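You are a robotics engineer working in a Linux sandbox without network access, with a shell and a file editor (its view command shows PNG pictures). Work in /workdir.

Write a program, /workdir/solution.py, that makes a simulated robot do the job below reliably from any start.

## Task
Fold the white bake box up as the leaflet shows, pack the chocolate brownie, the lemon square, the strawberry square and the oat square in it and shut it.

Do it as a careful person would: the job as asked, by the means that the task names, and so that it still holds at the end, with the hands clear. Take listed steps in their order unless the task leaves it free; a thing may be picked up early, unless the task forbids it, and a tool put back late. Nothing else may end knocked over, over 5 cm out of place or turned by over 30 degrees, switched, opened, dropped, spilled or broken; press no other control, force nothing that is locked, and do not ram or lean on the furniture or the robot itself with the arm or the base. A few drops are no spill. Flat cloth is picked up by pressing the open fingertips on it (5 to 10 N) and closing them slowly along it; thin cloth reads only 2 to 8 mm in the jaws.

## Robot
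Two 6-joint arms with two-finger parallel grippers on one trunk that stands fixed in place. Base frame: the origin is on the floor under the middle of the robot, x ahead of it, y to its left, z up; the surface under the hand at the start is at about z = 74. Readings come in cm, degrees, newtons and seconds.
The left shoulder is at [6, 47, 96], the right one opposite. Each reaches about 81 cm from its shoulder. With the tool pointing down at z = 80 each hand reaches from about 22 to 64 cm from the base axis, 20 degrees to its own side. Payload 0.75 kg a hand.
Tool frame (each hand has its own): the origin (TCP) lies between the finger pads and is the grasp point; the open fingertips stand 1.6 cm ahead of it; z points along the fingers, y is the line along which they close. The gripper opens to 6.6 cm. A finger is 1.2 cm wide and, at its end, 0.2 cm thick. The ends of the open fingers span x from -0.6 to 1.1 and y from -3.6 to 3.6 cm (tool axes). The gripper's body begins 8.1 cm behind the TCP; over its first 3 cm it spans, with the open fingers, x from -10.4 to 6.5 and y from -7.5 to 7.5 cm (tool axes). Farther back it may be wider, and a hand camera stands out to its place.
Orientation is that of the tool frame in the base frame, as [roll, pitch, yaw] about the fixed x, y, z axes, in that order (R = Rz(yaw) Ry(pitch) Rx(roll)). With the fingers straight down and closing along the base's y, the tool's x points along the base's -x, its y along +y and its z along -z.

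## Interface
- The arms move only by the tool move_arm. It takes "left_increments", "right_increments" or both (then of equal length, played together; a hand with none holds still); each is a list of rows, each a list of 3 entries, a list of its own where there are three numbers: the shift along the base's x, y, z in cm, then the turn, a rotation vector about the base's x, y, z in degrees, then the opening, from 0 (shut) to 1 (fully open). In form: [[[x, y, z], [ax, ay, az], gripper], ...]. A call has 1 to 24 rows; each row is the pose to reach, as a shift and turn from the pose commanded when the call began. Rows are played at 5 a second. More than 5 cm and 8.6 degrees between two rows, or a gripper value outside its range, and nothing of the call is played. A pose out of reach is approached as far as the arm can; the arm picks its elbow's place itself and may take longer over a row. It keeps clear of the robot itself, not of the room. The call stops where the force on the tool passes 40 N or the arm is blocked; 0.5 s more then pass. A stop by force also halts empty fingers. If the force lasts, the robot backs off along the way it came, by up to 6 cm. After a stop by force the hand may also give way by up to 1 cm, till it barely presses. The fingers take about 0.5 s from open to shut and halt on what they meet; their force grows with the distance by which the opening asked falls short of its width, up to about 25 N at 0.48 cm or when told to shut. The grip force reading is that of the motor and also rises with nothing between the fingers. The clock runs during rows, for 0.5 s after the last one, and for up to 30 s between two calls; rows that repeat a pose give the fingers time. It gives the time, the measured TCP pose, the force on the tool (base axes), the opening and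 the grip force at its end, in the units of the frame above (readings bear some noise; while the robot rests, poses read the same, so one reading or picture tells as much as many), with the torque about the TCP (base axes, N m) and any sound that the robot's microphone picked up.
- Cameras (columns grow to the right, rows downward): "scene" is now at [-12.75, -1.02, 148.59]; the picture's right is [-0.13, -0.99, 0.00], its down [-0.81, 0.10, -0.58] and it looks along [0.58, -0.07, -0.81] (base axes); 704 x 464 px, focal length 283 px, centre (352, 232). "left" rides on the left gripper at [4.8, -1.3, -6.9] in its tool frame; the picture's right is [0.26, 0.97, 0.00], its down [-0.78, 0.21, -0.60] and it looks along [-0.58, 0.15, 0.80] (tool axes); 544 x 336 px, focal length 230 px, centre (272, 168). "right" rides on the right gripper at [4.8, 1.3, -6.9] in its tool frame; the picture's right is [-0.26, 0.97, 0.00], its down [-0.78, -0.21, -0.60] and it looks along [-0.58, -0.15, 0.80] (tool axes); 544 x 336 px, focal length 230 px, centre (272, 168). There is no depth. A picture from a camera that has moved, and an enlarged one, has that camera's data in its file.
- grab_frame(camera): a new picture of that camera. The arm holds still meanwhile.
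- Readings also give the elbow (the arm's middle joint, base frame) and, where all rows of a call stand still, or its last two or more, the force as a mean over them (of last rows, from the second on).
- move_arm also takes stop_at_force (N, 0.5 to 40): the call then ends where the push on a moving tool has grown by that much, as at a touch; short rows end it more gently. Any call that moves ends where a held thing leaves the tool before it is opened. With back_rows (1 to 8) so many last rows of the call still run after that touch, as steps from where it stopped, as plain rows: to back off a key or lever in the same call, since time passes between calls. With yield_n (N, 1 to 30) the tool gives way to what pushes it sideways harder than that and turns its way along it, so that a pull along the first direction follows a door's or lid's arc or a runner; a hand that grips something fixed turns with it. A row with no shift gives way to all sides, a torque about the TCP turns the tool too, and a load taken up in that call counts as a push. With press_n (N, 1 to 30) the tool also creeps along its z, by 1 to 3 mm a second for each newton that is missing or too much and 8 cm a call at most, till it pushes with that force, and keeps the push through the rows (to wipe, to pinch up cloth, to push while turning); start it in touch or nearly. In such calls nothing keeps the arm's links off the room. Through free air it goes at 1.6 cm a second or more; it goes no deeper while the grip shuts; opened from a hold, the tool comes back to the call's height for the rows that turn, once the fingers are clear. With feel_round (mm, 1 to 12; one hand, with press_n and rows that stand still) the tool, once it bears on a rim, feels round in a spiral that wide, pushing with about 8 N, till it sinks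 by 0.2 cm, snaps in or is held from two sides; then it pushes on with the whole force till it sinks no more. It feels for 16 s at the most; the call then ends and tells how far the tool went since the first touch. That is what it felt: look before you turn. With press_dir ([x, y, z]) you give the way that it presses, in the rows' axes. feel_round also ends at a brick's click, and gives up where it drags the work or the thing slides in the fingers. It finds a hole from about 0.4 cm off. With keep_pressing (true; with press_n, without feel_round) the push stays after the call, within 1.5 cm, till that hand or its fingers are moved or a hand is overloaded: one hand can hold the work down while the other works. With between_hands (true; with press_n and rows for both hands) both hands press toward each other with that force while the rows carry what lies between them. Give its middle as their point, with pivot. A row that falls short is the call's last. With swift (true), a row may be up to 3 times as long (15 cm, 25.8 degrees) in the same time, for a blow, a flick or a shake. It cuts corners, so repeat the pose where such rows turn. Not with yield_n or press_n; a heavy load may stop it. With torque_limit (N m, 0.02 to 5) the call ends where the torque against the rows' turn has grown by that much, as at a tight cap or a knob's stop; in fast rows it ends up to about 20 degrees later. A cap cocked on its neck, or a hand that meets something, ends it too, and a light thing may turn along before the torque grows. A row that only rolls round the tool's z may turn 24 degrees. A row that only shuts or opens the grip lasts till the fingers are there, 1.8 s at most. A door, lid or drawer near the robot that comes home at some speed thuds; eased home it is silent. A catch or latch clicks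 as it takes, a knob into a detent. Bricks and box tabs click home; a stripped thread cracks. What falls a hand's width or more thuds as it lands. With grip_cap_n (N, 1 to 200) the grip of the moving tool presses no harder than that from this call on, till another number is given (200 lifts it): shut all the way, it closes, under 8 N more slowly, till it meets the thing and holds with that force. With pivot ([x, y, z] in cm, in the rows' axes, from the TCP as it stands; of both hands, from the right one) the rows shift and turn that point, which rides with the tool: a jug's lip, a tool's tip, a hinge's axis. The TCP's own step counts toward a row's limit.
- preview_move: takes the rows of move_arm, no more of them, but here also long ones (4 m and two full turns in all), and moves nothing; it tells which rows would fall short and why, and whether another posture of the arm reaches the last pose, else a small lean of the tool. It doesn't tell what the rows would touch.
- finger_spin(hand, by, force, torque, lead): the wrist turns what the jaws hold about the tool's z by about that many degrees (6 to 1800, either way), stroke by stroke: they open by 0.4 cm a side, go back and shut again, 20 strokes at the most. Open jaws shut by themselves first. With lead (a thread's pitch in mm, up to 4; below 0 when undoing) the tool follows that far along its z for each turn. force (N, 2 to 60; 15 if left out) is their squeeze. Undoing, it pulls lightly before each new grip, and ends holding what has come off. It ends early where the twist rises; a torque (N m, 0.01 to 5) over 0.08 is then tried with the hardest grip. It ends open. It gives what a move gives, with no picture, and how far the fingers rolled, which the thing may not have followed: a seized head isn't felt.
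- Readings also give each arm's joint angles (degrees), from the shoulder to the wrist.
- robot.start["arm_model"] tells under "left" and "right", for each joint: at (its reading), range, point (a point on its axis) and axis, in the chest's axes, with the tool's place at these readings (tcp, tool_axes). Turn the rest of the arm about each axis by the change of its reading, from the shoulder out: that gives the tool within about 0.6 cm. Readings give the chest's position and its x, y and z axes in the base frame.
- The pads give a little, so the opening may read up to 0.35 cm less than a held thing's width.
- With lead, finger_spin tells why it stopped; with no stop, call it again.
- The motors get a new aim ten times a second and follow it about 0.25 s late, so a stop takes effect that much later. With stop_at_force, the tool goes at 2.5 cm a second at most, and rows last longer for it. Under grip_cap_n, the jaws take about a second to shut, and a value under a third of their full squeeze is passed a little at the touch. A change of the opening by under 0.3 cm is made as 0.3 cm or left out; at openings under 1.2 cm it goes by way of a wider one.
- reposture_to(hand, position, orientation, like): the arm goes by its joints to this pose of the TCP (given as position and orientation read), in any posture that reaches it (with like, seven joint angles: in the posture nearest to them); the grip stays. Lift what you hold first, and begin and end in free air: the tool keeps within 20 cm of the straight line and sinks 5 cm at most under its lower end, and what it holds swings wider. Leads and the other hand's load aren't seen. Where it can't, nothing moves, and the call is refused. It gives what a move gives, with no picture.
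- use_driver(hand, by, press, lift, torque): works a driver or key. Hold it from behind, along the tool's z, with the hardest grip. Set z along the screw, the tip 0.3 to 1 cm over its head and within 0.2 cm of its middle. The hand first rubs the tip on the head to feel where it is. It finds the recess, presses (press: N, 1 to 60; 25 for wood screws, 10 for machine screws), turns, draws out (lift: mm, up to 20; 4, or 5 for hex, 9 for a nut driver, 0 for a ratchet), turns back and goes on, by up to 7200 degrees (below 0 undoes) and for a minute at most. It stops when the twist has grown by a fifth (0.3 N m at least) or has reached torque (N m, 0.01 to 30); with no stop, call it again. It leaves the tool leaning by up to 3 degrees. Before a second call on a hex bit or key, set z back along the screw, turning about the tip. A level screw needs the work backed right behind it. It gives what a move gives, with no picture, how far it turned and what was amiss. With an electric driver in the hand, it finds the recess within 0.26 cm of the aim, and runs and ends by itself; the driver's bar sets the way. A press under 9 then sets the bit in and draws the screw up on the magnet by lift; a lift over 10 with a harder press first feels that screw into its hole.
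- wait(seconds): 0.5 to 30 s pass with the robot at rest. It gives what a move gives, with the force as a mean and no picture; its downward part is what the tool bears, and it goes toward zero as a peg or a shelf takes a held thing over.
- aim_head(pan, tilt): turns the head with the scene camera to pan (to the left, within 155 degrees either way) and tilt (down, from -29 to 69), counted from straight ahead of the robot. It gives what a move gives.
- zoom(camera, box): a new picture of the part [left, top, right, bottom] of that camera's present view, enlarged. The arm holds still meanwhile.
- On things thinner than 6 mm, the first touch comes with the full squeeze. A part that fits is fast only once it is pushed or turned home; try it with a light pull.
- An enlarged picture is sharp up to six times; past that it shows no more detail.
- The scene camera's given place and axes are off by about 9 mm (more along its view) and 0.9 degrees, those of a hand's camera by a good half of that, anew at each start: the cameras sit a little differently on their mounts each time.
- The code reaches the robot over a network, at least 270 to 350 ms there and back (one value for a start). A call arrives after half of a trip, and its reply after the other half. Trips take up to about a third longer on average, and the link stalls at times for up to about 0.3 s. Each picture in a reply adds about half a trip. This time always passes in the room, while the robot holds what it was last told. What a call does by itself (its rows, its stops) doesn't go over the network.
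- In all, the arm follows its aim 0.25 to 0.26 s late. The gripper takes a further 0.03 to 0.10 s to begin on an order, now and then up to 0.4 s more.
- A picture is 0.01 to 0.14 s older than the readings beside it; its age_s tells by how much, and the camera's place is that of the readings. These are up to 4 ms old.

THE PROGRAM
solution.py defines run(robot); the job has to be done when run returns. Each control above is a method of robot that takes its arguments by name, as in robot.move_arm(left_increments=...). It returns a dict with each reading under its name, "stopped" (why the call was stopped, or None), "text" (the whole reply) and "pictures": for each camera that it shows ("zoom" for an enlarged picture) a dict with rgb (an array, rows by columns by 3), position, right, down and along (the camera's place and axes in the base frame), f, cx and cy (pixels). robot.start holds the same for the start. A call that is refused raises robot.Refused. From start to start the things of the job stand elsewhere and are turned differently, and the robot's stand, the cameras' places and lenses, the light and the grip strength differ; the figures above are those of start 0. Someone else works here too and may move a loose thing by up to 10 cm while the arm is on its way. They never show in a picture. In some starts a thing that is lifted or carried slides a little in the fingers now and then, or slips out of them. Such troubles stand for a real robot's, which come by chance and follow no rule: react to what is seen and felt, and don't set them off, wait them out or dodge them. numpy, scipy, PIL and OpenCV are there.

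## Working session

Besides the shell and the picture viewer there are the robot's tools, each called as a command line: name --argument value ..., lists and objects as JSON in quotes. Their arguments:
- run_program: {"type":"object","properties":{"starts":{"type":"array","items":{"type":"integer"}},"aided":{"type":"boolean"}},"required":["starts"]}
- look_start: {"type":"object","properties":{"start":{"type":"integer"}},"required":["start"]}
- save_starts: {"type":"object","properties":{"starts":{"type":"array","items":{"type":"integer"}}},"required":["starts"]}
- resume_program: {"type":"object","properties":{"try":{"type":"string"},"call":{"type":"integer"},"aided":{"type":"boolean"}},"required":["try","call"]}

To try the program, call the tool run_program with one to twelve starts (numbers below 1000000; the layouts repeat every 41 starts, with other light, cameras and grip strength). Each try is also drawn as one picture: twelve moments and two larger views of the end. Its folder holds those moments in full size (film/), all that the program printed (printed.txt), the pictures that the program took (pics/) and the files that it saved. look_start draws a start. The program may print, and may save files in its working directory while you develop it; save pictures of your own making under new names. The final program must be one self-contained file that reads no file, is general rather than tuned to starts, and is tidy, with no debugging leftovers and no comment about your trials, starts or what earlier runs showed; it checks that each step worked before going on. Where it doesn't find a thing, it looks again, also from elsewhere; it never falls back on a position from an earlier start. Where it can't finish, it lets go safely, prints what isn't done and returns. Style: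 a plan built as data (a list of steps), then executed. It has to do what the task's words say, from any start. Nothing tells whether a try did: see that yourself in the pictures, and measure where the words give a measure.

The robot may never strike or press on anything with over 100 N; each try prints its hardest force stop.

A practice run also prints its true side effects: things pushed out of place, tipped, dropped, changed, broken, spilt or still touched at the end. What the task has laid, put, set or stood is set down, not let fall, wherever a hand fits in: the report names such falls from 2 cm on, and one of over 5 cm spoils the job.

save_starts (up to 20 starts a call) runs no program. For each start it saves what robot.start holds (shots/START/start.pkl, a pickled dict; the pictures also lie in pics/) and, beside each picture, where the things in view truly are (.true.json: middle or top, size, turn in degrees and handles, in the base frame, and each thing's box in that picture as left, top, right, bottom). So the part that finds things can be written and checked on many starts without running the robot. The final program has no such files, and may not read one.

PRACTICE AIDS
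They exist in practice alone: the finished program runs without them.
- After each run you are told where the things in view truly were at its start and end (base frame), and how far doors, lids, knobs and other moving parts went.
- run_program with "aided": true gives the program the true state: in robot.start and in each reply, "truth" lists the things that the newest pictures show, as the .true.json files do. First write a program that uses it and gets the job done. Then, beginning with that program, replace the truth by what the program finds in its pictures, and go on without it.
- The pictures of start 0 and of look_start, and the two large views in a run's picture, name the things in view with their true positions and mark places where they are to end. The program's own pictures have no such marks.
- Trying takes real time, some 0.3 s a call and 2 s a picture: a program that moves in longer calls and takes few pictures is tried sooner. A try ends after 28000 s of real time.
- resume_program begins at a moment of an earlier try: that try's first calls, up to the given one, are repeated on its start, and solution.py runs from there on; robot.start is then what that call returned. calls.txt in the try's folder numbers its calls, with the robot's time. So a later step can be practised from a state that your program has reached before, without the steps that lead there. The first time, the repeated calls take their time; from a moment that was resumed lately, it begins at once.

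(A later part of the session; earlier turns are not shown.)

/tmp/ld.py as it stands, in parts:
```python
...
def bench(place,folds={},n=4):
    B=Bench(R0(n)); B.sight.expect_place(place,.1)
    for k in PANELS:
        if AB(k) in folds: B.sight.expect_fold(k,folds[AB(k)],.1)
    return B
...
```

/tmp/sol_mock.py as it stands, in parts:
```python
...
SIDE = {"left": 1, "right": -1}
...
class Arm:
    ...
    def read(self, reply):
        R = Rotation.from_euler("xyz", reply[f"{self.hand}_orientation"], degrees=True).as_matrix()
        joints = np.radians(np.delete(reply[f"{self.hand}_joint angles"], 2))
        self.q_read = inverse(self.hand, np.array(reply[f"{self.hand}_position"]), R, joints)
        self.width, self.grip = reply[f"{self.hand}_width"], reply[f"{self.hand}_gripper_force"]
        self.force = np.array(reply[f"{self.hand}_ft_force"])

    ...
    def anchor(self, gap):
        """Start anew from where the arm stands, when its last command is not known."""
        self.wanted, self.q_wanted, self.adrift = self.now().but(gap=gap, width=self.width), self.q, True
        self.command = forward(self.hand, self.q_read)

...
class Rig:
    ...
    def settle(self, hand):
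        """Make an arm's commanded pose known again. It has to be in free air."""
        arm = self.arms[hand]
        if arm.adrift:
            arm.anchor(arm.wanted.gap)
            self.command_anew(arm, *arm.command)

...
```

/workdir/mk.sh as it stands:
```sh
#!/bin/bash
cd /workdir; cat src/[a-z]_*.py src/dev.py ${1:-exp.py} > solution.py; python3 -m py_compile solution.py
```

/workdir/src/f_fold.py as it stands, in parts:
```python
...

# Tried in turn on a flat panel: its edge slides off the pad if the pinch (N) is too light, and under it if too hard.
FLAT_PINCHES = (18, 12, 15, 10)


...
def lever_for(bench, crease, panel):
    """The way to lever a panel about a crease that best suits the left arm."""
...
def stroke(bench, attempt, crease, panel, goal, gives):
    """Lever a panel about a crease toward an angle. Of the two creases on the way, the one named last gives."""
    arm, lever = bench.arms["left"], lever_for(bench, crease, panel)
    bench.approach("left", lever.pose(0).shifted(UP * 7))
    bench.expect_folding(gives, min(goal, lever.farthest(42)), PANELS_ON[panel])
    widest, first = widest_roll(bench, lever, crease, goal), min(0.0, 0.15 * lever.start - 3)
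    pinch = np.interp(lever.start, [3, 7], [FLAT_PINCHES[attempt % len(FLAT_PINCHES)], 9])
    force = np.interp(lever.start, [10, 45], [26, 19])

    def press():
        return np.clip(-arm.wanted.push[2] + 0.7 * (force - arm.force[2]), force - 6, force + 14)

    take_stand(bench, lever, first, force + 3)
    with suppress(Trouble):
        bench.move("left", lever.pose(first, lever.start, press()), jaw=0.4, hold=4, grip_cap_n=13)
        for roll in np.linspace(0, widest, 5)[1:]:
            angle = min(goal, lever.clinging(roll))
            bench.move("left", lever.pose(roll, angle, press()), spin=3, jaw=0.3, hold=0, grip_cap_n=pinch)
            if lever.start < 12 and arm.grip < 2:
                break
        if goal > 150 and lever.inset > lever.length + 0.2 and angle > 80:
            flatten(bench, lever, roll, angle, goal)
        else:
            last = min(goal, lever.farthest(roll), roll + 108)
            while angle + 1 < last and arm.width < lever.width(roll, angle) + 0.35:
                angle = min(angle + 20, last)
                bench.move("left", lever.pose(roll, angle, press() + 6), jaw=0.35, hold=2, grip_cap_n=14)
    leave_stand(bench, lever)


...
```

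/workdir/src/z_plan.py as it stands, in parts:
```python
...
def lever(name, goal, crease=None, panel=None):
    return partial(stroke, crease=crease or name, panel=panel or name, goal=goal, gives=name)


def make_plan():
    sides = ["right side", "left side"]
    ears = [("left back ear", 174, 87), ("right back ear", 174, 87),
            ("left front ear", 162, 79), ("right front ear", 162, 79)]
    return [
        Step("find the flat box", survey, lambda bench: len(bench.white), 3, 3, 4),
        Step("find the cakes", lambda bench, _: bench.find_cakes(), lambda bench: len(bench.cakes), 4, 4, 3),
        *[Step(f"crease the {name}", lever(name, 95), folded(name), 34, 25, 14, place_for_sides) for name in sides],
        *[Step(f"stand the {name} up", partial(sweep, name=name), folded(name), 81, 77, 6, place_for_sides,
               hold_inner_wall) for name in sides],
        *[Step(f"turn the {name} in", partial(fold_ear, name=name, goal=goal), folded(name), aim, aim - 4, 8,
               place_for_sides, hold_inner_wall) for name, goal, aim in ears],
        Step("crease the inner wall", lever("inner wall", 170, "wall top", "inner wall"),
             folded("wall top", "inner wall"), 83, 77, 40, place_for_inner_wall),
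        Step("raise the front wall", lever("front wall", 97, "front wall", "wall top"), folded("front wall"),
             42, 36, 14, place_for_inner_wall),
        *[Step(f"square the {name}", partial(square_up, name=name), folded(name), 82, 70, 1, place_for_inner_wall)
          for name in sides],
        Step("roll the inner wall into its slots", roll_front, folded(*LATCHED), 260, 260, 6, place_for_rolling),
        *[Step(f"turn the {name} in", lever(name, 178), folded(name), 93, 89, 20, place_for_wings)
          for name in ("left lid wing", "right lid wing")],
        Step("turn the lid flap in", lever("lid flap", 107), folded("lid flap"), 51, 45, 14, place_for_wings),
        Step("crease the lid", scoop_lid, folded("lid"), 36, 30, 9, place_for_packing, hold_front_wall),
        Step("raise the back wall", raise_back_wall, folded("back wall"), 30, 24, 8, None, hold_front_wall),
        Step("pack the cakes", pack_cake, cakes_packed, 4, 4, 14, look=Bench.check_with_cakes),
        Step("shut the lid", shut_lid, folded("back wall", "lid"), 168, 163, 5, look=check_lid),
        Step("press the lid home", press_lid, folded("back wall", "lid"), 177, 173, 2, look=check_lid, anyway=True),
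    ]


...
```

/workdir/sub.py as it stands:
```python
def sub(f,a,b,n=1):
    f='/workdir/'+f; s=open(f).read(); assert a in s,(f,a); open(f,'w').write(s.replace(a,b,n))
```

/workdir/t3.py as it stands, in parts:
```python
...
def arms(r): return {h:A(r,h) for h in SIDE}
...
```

```bash
cd /workdir; grep -E '==|VAR|stroke|take_st|see|!!' runs/111_start25/detail.txt | cut -c1-125
```

```text
# == 15 turn the left lid wing in call 535 t1
#   543 see 0.91 at 39.5,14.9,2 box -0.6,0.6,0.3 fw=91 wt=83(80?) iw=97(99?) ls=89 lfe=87(90?) lbe=90 rs=88 rfe=87(90?) rbe=9
# VAR {'out': 0.6} widest 42 skew 0 side 1 start 0.0 inset 1.50
547 take_stand L -6.6,23.4,1.0 e -0.4,0.2,-0.1 w6.60 g0 F-2,1,2 box -0.6,0.6,0.3 
549 take_stand L -6.2,23.3,0.5 e 0.0,0.1,0.2 w6.58 g0 F1,2,24 box -0.5,0.5,0.3 
550 stroke L -6.5,23.3,0.5 e -0.2,0.0,0.2 w5.51 g10 F-4,-1,24 box -0.7,0.5,0.3 
551 stroke L -7.1,23.2,0.5 e 0.1,-0.0,-0.1 w3.42 g2 F3,0,15 box -1.0,0.6,1.3 
#   556 see 0.91  box -0.5,0.5,0.9
# VAR {'out': 0.6} widest 42 skew 0 side 1 start 0.0 inset 1.50
560 take_stand L -6.8,23.3,1.0 e -0.5,0.1,-0.1 w6.60 g0 F-2,1,2 box -0.5,0.5,0.9 
562 take_stand L -6.1,23.2,0.5 e 0.2,0.0,0.2 w6.53 g0 F2,-1,31 box -0.5,0.5,0.9 
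563 stroke L -6.5,23.3,0.5 e -0.2,-0.0,0.2 w5.37 g13 F-7,-1,30 box -0.6,0.5,0.9 
564 stroke L -7.4,23.3,0.5 e 0.1,0.1,-0.1 w2.74 g0 F2,1,10 box -1.0,0.7,0.9 
#   569 see 0.91 at 41.0,15.1,3 box -0.6,0.5,0.5
#   577 see 0.90 at 40.3,14.9,2 box -0.6,0.5,0.8
# VAR {'out': 1.1} widest 42 skew 0 side 1 start 0.0 inset 1.00
581 take_stand L -7.0,23.3,1.0 e -0.3,0.1,-0.1 w6.60 g0 F-1,0,2 box -0.6,0.5,0.8 
583 take_stand L -6.6,23.3,0.5 e 0.1,0.1,0.2 w6.58 g0 F3,2,29 box -0.5,0.5,0.8 
584 stroke L -6.7,23.3,0.5 e -0.1,-0.0,0.2 w5.12 g10 F-5,-1,27 box -0.6,0.5,0.8 
585 stroke L -7.3,23.3,0.5 e 0.2,-0.0,-0.0 w3.37 g1 F2,-0,14 box -0.9,0.5,0.8 
#   590 see 0.91  box -0.6,0.5,0.3
#   598 see 0.90  box -0.5,0.4,0.6
# VAR {'out': 1.1, 'dip': 4.5, 'df': -4} widest 42 skew 0 side 1 start 0.0 inset 1.00
602 take_stand L -7.1,23.5,0.9 e -0.3,0.3,-0.2 w6.58 g0 F-3,2,2 box -0.5,0.4,0.6 
604 take_stand L -6.6,23.2,0.7 e 0.2,-0.0,0.4 w6.53 g0 F-1,-1,29 box -0.5,0.4,0.6 
#   !! 605 stopped in row 2 (left hand): the force on the tool passed its limit at 43 N (the readings are from after the 
605 stroke L -10.1,23.2,0.4 e 0.0,0.0,0.0 w6.14 g0 F2,-1,3 box -0.5,0.4,0.6 
#   612 see 0.91  box -0.5,0.4,0.6
# VAR {'out': 0.6, 'dip': 4.5, 'df': -4} widest 42 skew 0 side 1 start 0.0 inset 1.50
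616 take_stand L -6.7,23.4,1.1 e -0.3,0.2,-0.0 w6.39 g0 F-2,0,2 box -0.5,0.4,0.6 
618 take_stand L -6.4,23.3,0.6 e -0.1,0.1,0.4 w6.38 g0 F-1,1,36 box -0.5,0.4,0.6 
#   !! 619 stopped in row 2 (left hand): the force on the tool passed its limit at 44 N (the readings are from after the 
619 stroke L -9.8,23.3,0.4 e 0.0,0.0,0.0 w6.02 g0 F2,-2,8 box -0.5,0.4,0.6 
#   626 see 0.91  box -0.5,0.5,0.5
# VAR {'out': 1.1, 'pinch': 24} widest 42 skew 0 side 1 start 0.0 inset 1.00
630 take_stand L -7.1,23.4,1.0 e -0.3,0.2,-0.1 w6.60 g0 F-3,1,2 box -0.5,0.5,0.5 
632 take_stand L -6.7,23.2,0.5 e 0.1,0.0,0.2 w6.49 g0 F4,-1,25 box -0.5,0.5,0.5 
633 stroke L -7.1,23.2,0.4 e -0.3,0.0,0.2 w4.91 g11 F-5,-1,24 box -0.7,0.5,0.5 
634 stroke L -7.1,23.2,0.5 e -0.3,-0.0,0.1 w4.83 g20 F-6,-1,25 box -0.7,0.5,0.5 llw=17
635 stroke L -7.8,23.2,0.5 e 0.1,0.0,-0.3 w2.60 g0 F0,-2,16 box -0.8,0.5,0.5 llw=6
#   640 see 0.91 at 40.8,14.8,2 box -0.5,0.5,0.1 llw=6
# == 16 turn the right lid wing in call 640 t208
# VAR {'out': 0.6} widest 20 skew 0 side -1 start 0.0 inset 1.50
644 take_stand L 6.2,23.3,1.0 e -0.1,0.1,-0.1 w6.60 g0 F1,0,2 box -0.5,0.5,0.1 
645 take_stand L 6.4,23.3,0.6 e 0.0,0.1,0.3 w6.36 g0 F-9,3,32 box -0.5,0.5,0.1 
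646 stroke L 6.8,23.3,0.5 e 0.3,0.0,0.2 w5.07 g11 F1,-0,20 box -0.4,0.6,0.1 
647 stroke L 6.8,23.3,0.5 e 0.2,0.0,0.2 w5.03 g16 F5,-1,22 box -0.4,0.6,0.1 rlw=10
648 stroke L 7.1,23.3,0.5 e -0.3,0.0,0.0 w3.38 g2 F-7,2,27 box -0.3,0.6,0.1 rlw=0
649 stroke L 7.2,23.3,0.6 e -0.4,-0.0,-0.2 w2.81 g1 F-4,-1,26 box -0.2,0.6,0.1 
#   654 see 0.91  box -0.6,0.5,0.7
#   662 see 0.91  box -0.6,0.5,0.9
# VAR {'out': 0.6} widest 18 skew 0 side -1 start 0.0 inset 1.50
666 take_stand L 6.2,23.3,1.0 e -0.0,0.1,-0.1 w6.58 g0 F1,-0,1 box -0.6,0.5,0.9 
667 take_stand L 6.5,23.2,0.5 e 0.1,0.0,0.3 w6.36 g0 F-9,2,30 box -0.6,0.5,0.9 
668 stroke L 7.0,23.3,0.5 e 0.3,0.0,0.2 w4.96 g11 F1,-1,21 box -0.4,0.5,-0.1 
669 stroke L 6.9,23.3,0.5 e 0.3,0.0,0.2 w4.91 g16 F4,-2,22 box -0.4,0.5,-0.1 rlw=9
670 stroke L 6.9,23.3,0.6 e 0.3,0.0,0.2 w4.90 g15 F6,-1,24 box -0.4,0.5,-0.1 rlw=14
671 stroke L 6.9,23.3,0.6 e 0.2,0.0,0.2 w4.85 g16 F7,-1,22 box -0.4,0.5,-0.1 rlw=19
672 stroke L 7.1,23.3,0.5 e -0.6,0.0,-0.2 w2.67 g0 F-7,-2,30 box -0.3,0.5,-0.1 rlw=4
#   677 see 0.91  box -0.6,0.5,0.6 rlw=3
# VAR {'out': 1.1} widest 18 skew 0 side -1 start 3.0 inset 1.00
681 take_stand L 6.6,23.3,1.1 e -0.1,0.0,-0.0 w6.60 g0 F2,-1,1 box -0.6,0.5,0.6 
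682 take_stand L 6.8,23.3,0.5 e -0.0,0.1,0.2 w6.39 g0 F-8,2,30 box -0.6,0.5,0.6 
683 stroke L 7.0,23.3,0.5 e 0.1,0.0,0.2 w4.81 g14 F-1,0,22 box -0.4,0.5,0.6 
684 stroke L 7.0,23.3,0.5 e 0.1,0.0,0.2 w4.78 g15 F2,-0,24 box -0.4,0.5,0.6 rlw=12
685 stroke L 7.0,23.3,0.5 e 0.1,-0.0,0.2 w4.74 g15 F4,-1,22 box -0.4,0.5,0.6 rlw=18
686 stroke L 7.0,23.3,0.6 e 0.1,0.0,0.2 w4.71 g16 F4,-2,25 box -0.4,0.5,0.6 rlw=23
687 stroke L 7.0,23.3,0.6 e 0.1,0.0,0.2 w4.67 g14 F6,-2,23 box -0.4,0.5,0.6 rlw=28
#   692 see 0.91 at 39.9,14.7,3 box -0.5,0.5,0.9 rlw=8
# == stop 17 call 692
```

```bash
cd /workdir && cat > e.py <<'EOF'
from sub import sub
sub('src/f_fold.py','''# Tried in turn on a flat panel: its edge slides off the pad if the pinch (N) is too light, and under it if too hard.
FLAT_PINCHES = (18, 12, 15, 10)
''','''# Grips to try in turn on a panel that still lies flat: the standing finger's greatest inset and the pinch's force.
FLAT_GRIPS = [(4.6, 18), (1.0, 24), (1.0, 18), (4.6, 24)]
''')
sub('src/f_fold.py','''    pinch = np.interp(lever.start, [3, 7], [FLAT_PINCHES[attempt % len(FLAT_PINCHES)], 9])
''','')
sub('src/f_fold.py','''    arm, lever = bench.arms["left"], lever_for(bench, crease, panel)
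''','''    arm, lever = bench.arms["left"], lever_for(bench, crease, panel)
    inset, pinch = FLAT_GRIPS[attempt % len(FLAT_GRIPS) if lever.start < 3 else 0]
    lever.inset, pinch = min(lever.inset, inset), np.interp(lever.start, [3, 7], [pinch, 9])
''')
sub('src/z_plan.py','93, 89, 20, place_for_wings','93, 89, 32, place_for_wings')
sub('src/z_plan.py','51, 45, 14, place_for_wings','51, 45, 24, place_for_wings')
sub('src/z_plan.py','34, 25, 14, place_for_sides','34, 25, 24, place_for_sides')
EOF
python e.py; diff -r old/src_107 src | grep -v '^Only'
cat > exp.py <<'EOF'
RESUME=('107_start25',15); STOP=17
_restore=restore
def restore(B,path):
    _restore(B,path); B.holding=None
    for a in B.arms.values(): a.read(B.rig.robot.start); a.anchor(6.6)
    for h in SIDE: B.rig.settle(h)
EOF
./mk.sh
```

```text
diff -r old/src_107/f_fold.py src/f_fold.py
6a7,10
> # Grips to try in turn on a panel that still lies flat: the standing finger's greatest inset and the pinch's force.
> FLAT_GRIPS = [(4.6, 18), (1.0, 24), (1.0, 18), (4.6, 24)]
> 
> 
120c124
< def stroke(bench, _, crease, panel, goal, gives):
---
> def stroke(bench, attempt, crease, panel, goal, gives):
122a127,128
>     inset, pinch = FLAT_GRIPS[attempt % len(FLAT_GRIPS) if lever.start < 3 else 0]
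>     lever.inset, pinch = min(lever.inset, inset), np.interp(lever.start, [3, 7], [pinch, 9])
136,137c142
<             bench.move("left", lever.pose(roll, angle, press()), spin=3, jaw=0.3, hold=0,
<                        grip_cap_n=np.interp(lever.start, [3, 7], [18, 9]))
---
>             bench.move("left", lever.pose(roll, angle, press()), spin=3, jaw=0.3, hold=0, grip_cap_n=pinch)
diff -r old/src_107/z_plan.py src/z_plan.py
38c38
<         *[Step(f"crease the {name}", lever(name, 95), folded(name), 34, 25, 14, place_for_sides) for name in sides],
---
>         *[Step(f"crease the {name}", lever(name, 95), folded(name), 34, 25, 24, place_for_sides) for name in sides],
50c50
<         *[Step(f"turn the {name} in", lever(name, 178), folded(name), 93, 89, 20, place_for_wings)
---
>         *[Step(f"turn the {name} in", lever(name, 178), folded(name), 93, 89, 32, place_for_wings)
52c52
<         Step("turn the lid flap in", lever("lid flap", 107), folded("lid flap"), 51, 45, 14, place_for_wings),
---
>         Step("turn the lid flap in", lever("lid flap", 107), folded("lid flap"), 51, 45, 24, place_for_wings),
```

resume_program --try "107_start25" --call 533 --aided true

```text
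start 25: the program ran to its end; ended at 1909 s after 224 calls; force stops 0; side effects: none; picture: runs/112_start25/film.png
truly, at the start (base frame, cm): white bake box middle [38.4, 15.9, 74.1], turned 21.0 degrees; chocolate brownie middle [55.7, -14.7, 76.2], turned 138.0 degrees; white bake box inside top [38.4, 16.0, 74.3], turned 21.0 degrees; lemon square middle [50.4, -21.1, 76.2], turned 131.0 degrees; strawberry square middle [44.1, -26.3, 76.2], turned 137.0 degrees; oat square middle [38.8, -32.7, 76.2], turned 133.0 degrees; white bake box left front ear middle [32.6, 1.5, 74.1], turned to -0.0 degrees (shut 90.0, open 0.0); white bake box front wall middle [42.5, 5.5, 74.1], turned to -0.0 degrees (shut 90.0, open 0.0); white bake box wall top middle [43.5, 2.9, 74.1], turned to -0.0 degrees (shut 90.0, open 0.0); white bake box inner wall middle [44.5, 0.3, 74.1], turned to -0.0 degrees (shut 90.0, open 0.0); white bake box left side middle [28.5, 12.0, 74.1], turned to 0.0 degrees (shut 90.0, open 0.0); white bake box right front ear middle [52.4, 9.2, 74.1], turned to -0.0 degrees (shut 90.0, open 0.0); white bake box right side middle [48.3, 19.7, 74.1], turned to -0.0 degrees (shut 90.0, open 0.0); slate board middle [47.2, -23.7, 74.6], turned 135.0 degrees; white bake box left back ear middle [24.5, 22.3, 74.1], turned to 0.0 degrees (shut 90.0, open 0.0); white bake box back wall middle [34.4, 26.2, 74.1], turned to -0.0 degrees (shut 90.0, open 0.0)
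truly, at the end (base frame, cm): white bake box middle [38.8, 15.7, 74.2], turned 4.0 degrees; chocolate brownie middle [55.7, -14.7, 76.2], turned 138.0 degrees; white bake box inside top [38.8, 15.9, 74.3], turned 4.0 degrees; lemon square middle [50.4, -21.1, 76.2], turned 131.0 degrees; strawberry square middle [44.1, -26.3, 76.2], turned 137.0 degrees; oat square middle [38.8, -32.7, 76.2], turned 133.0 degrees; white bake box lid flap middle [36.7, 47.5, 74.2], turned to 0.1 degrees (shut 90.0, open 0.0); white bake box left lid wing middle [29.8, 37.2, 76.0], turned to 94.5 degrees (shut 90.0, open 0.0); white bake box lid middle [37.4, 37.4, 74.1], turned to 0.0 degrees (shut 90.0, open 0.0); white bake box right lid wing middle [44.9, 38.2, 76.0], turned to 94.4 degrees (shut 90.0, open 0.0); white bake box left back ear middle [32.8, 23.6, 76.7], turned to 90.1 degrees (shut 90.0, open 0.0); white bake box back wall middle [38.1, 26.8, 74.2], turned to -0.0 degrees (shut 90.0, open 0.0)
truly, parts that move: white bake box left front ear turns from 90 (shut) to 0 (open) degrees: -0 at the start, -0 to 89.6 on the way, 89.6 at the end; white bake box front wall turns from 90 (shut) to 0 (open) degrees: -0 at the start, -0 to -0 on the way, -0 at the end; white bake box wall top turns from 90 (shut) to 0 (open) degrees: -0 at the start, -0 to 79.9 on the way, 79.8 at the end; white bake box inner wall turns from 90 (shut) to 0 (open) degrees: -0 at the start, -0 to 99.3 on the way, 99.3 at the end; white bake box left side turns from 90 (shut) to 0 (open) degrees: 0 at the start, 0 to 88.8 on the way, 88.7 at the end; white bake box right front ear turns from 90 (shut) to 0 (open) degrees: -0 at the start, -0 to -0 on the way, -0 at the end; white bake box right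 side turns from 90 (shut) to 0 (open) degrees: -0 at the start, -0 to 88.8 on the way, 88.7 at the end; white bake box left back ear turns from 90 (shut) to 0 (open) degrees: 0 at the start, 0 to 90.2 on the way, 90.1 at the end
```

```bash
cd /workdir; cut -c1-125 runs/112_start25/log.txt
```

```text
== 15 turn the left lid wing in call 535 t1
  543 see 0.92 at 39.5,14.9,1 box -0.6,0.5,0.6 fw=91 wt=83(80?) iw=97(99?) ls=89 lfe=87(90?) lbe=90 rs=88 rfe=87(90?) rbe=91
  556 see 0.91 at 40.2,14.9,2 box -0.5,0.5,0.2
  572 see 0.91  box -0.5,0.5,0.8 llw=19
  588 see 0.91  box -0.5,0.5,0.9 llw=51
  607 see 0.88 at 41.7,14.7,-1 box -0.5,0.5,0.5 llw=67
  625 see 0.92  box -0.6,0.5,0.4 llw=96
== 16 turn the right lid wing in call 625 t213
  633 see 0.92 at 39.9,14.8,-0 box -0.6,0.5,0.3
  646 see 0.91  box -0.6,0.4,1.0
  661 see 0.91 at 39.3,14.6,1 box -0.5,0.5,0.2 rlw=3
  676 see 0.90 at 39.0,14.4,2 box -0.6,0.4,1.0 rlw=5
  691 see 0.88 at 38.3,13.9,5 box -0.5,0.5,0.8 rlw=19
  706 see 0.97 at 37.5,13.5,8 box -0.6,0.5,0.1 rlw=29
  714 see 0.97 at 40.0,14.7,4 box -0.5,0.6,0.6
  722 see 0.91 at 39.9,15.2,2 box -0.5,0.5,1.0
  740 see 0.90 at 39.5,15.1,3 box -0.6,0.5,0.8 rlw=66
  757 see 0.91  box -0.5,0.5,0.8 rlw=94
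== stop 17 call 757
end call 757 t516
```

```bash
cd /workdir && : > exp.py && cat src/[a-z]_*.py > solution.py && python3 -m py_compile solution.py && cp solution.py old/sol_final1.py && wc solution.py && awk 'length>120' solution.py | wc -l && grep -n -i -E 'truth|open\(|pickle|debug|\btodo\b|start [0-9]|run [0-9]' solution.py; python3 -m pyflakes solution.py 2>&1 | head; sed -n 1,30p solution.py
```

```text
  2305  13443 110617 solution.py
0
python3.13: No module named pyflakes
"""Fold the white bake box, pack the four cakes in it and shut it.

Lengths are in cm, forces in N, joint values and rotation vectors in radians,
all other angles in degrees.
"""
import re
from contextlib import contextmanager, suppress
from copy import deepcopy
from dataclasses import dataclass, field, replace
from functools import cache, partial
from itertools import permutations
from typing import Callable

import cv2
import numpy as np
from scipy.spatial.transform import Rotation

TABLE = 74.0
UP = np.array([0.0, 0.0, 1.0])


class Trouble(Exception):
    """A step has not worked."""


# --------------------------------------------------------------------------
# Rotations
# --------------------------------------------------------------------------

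def unit(v):
```

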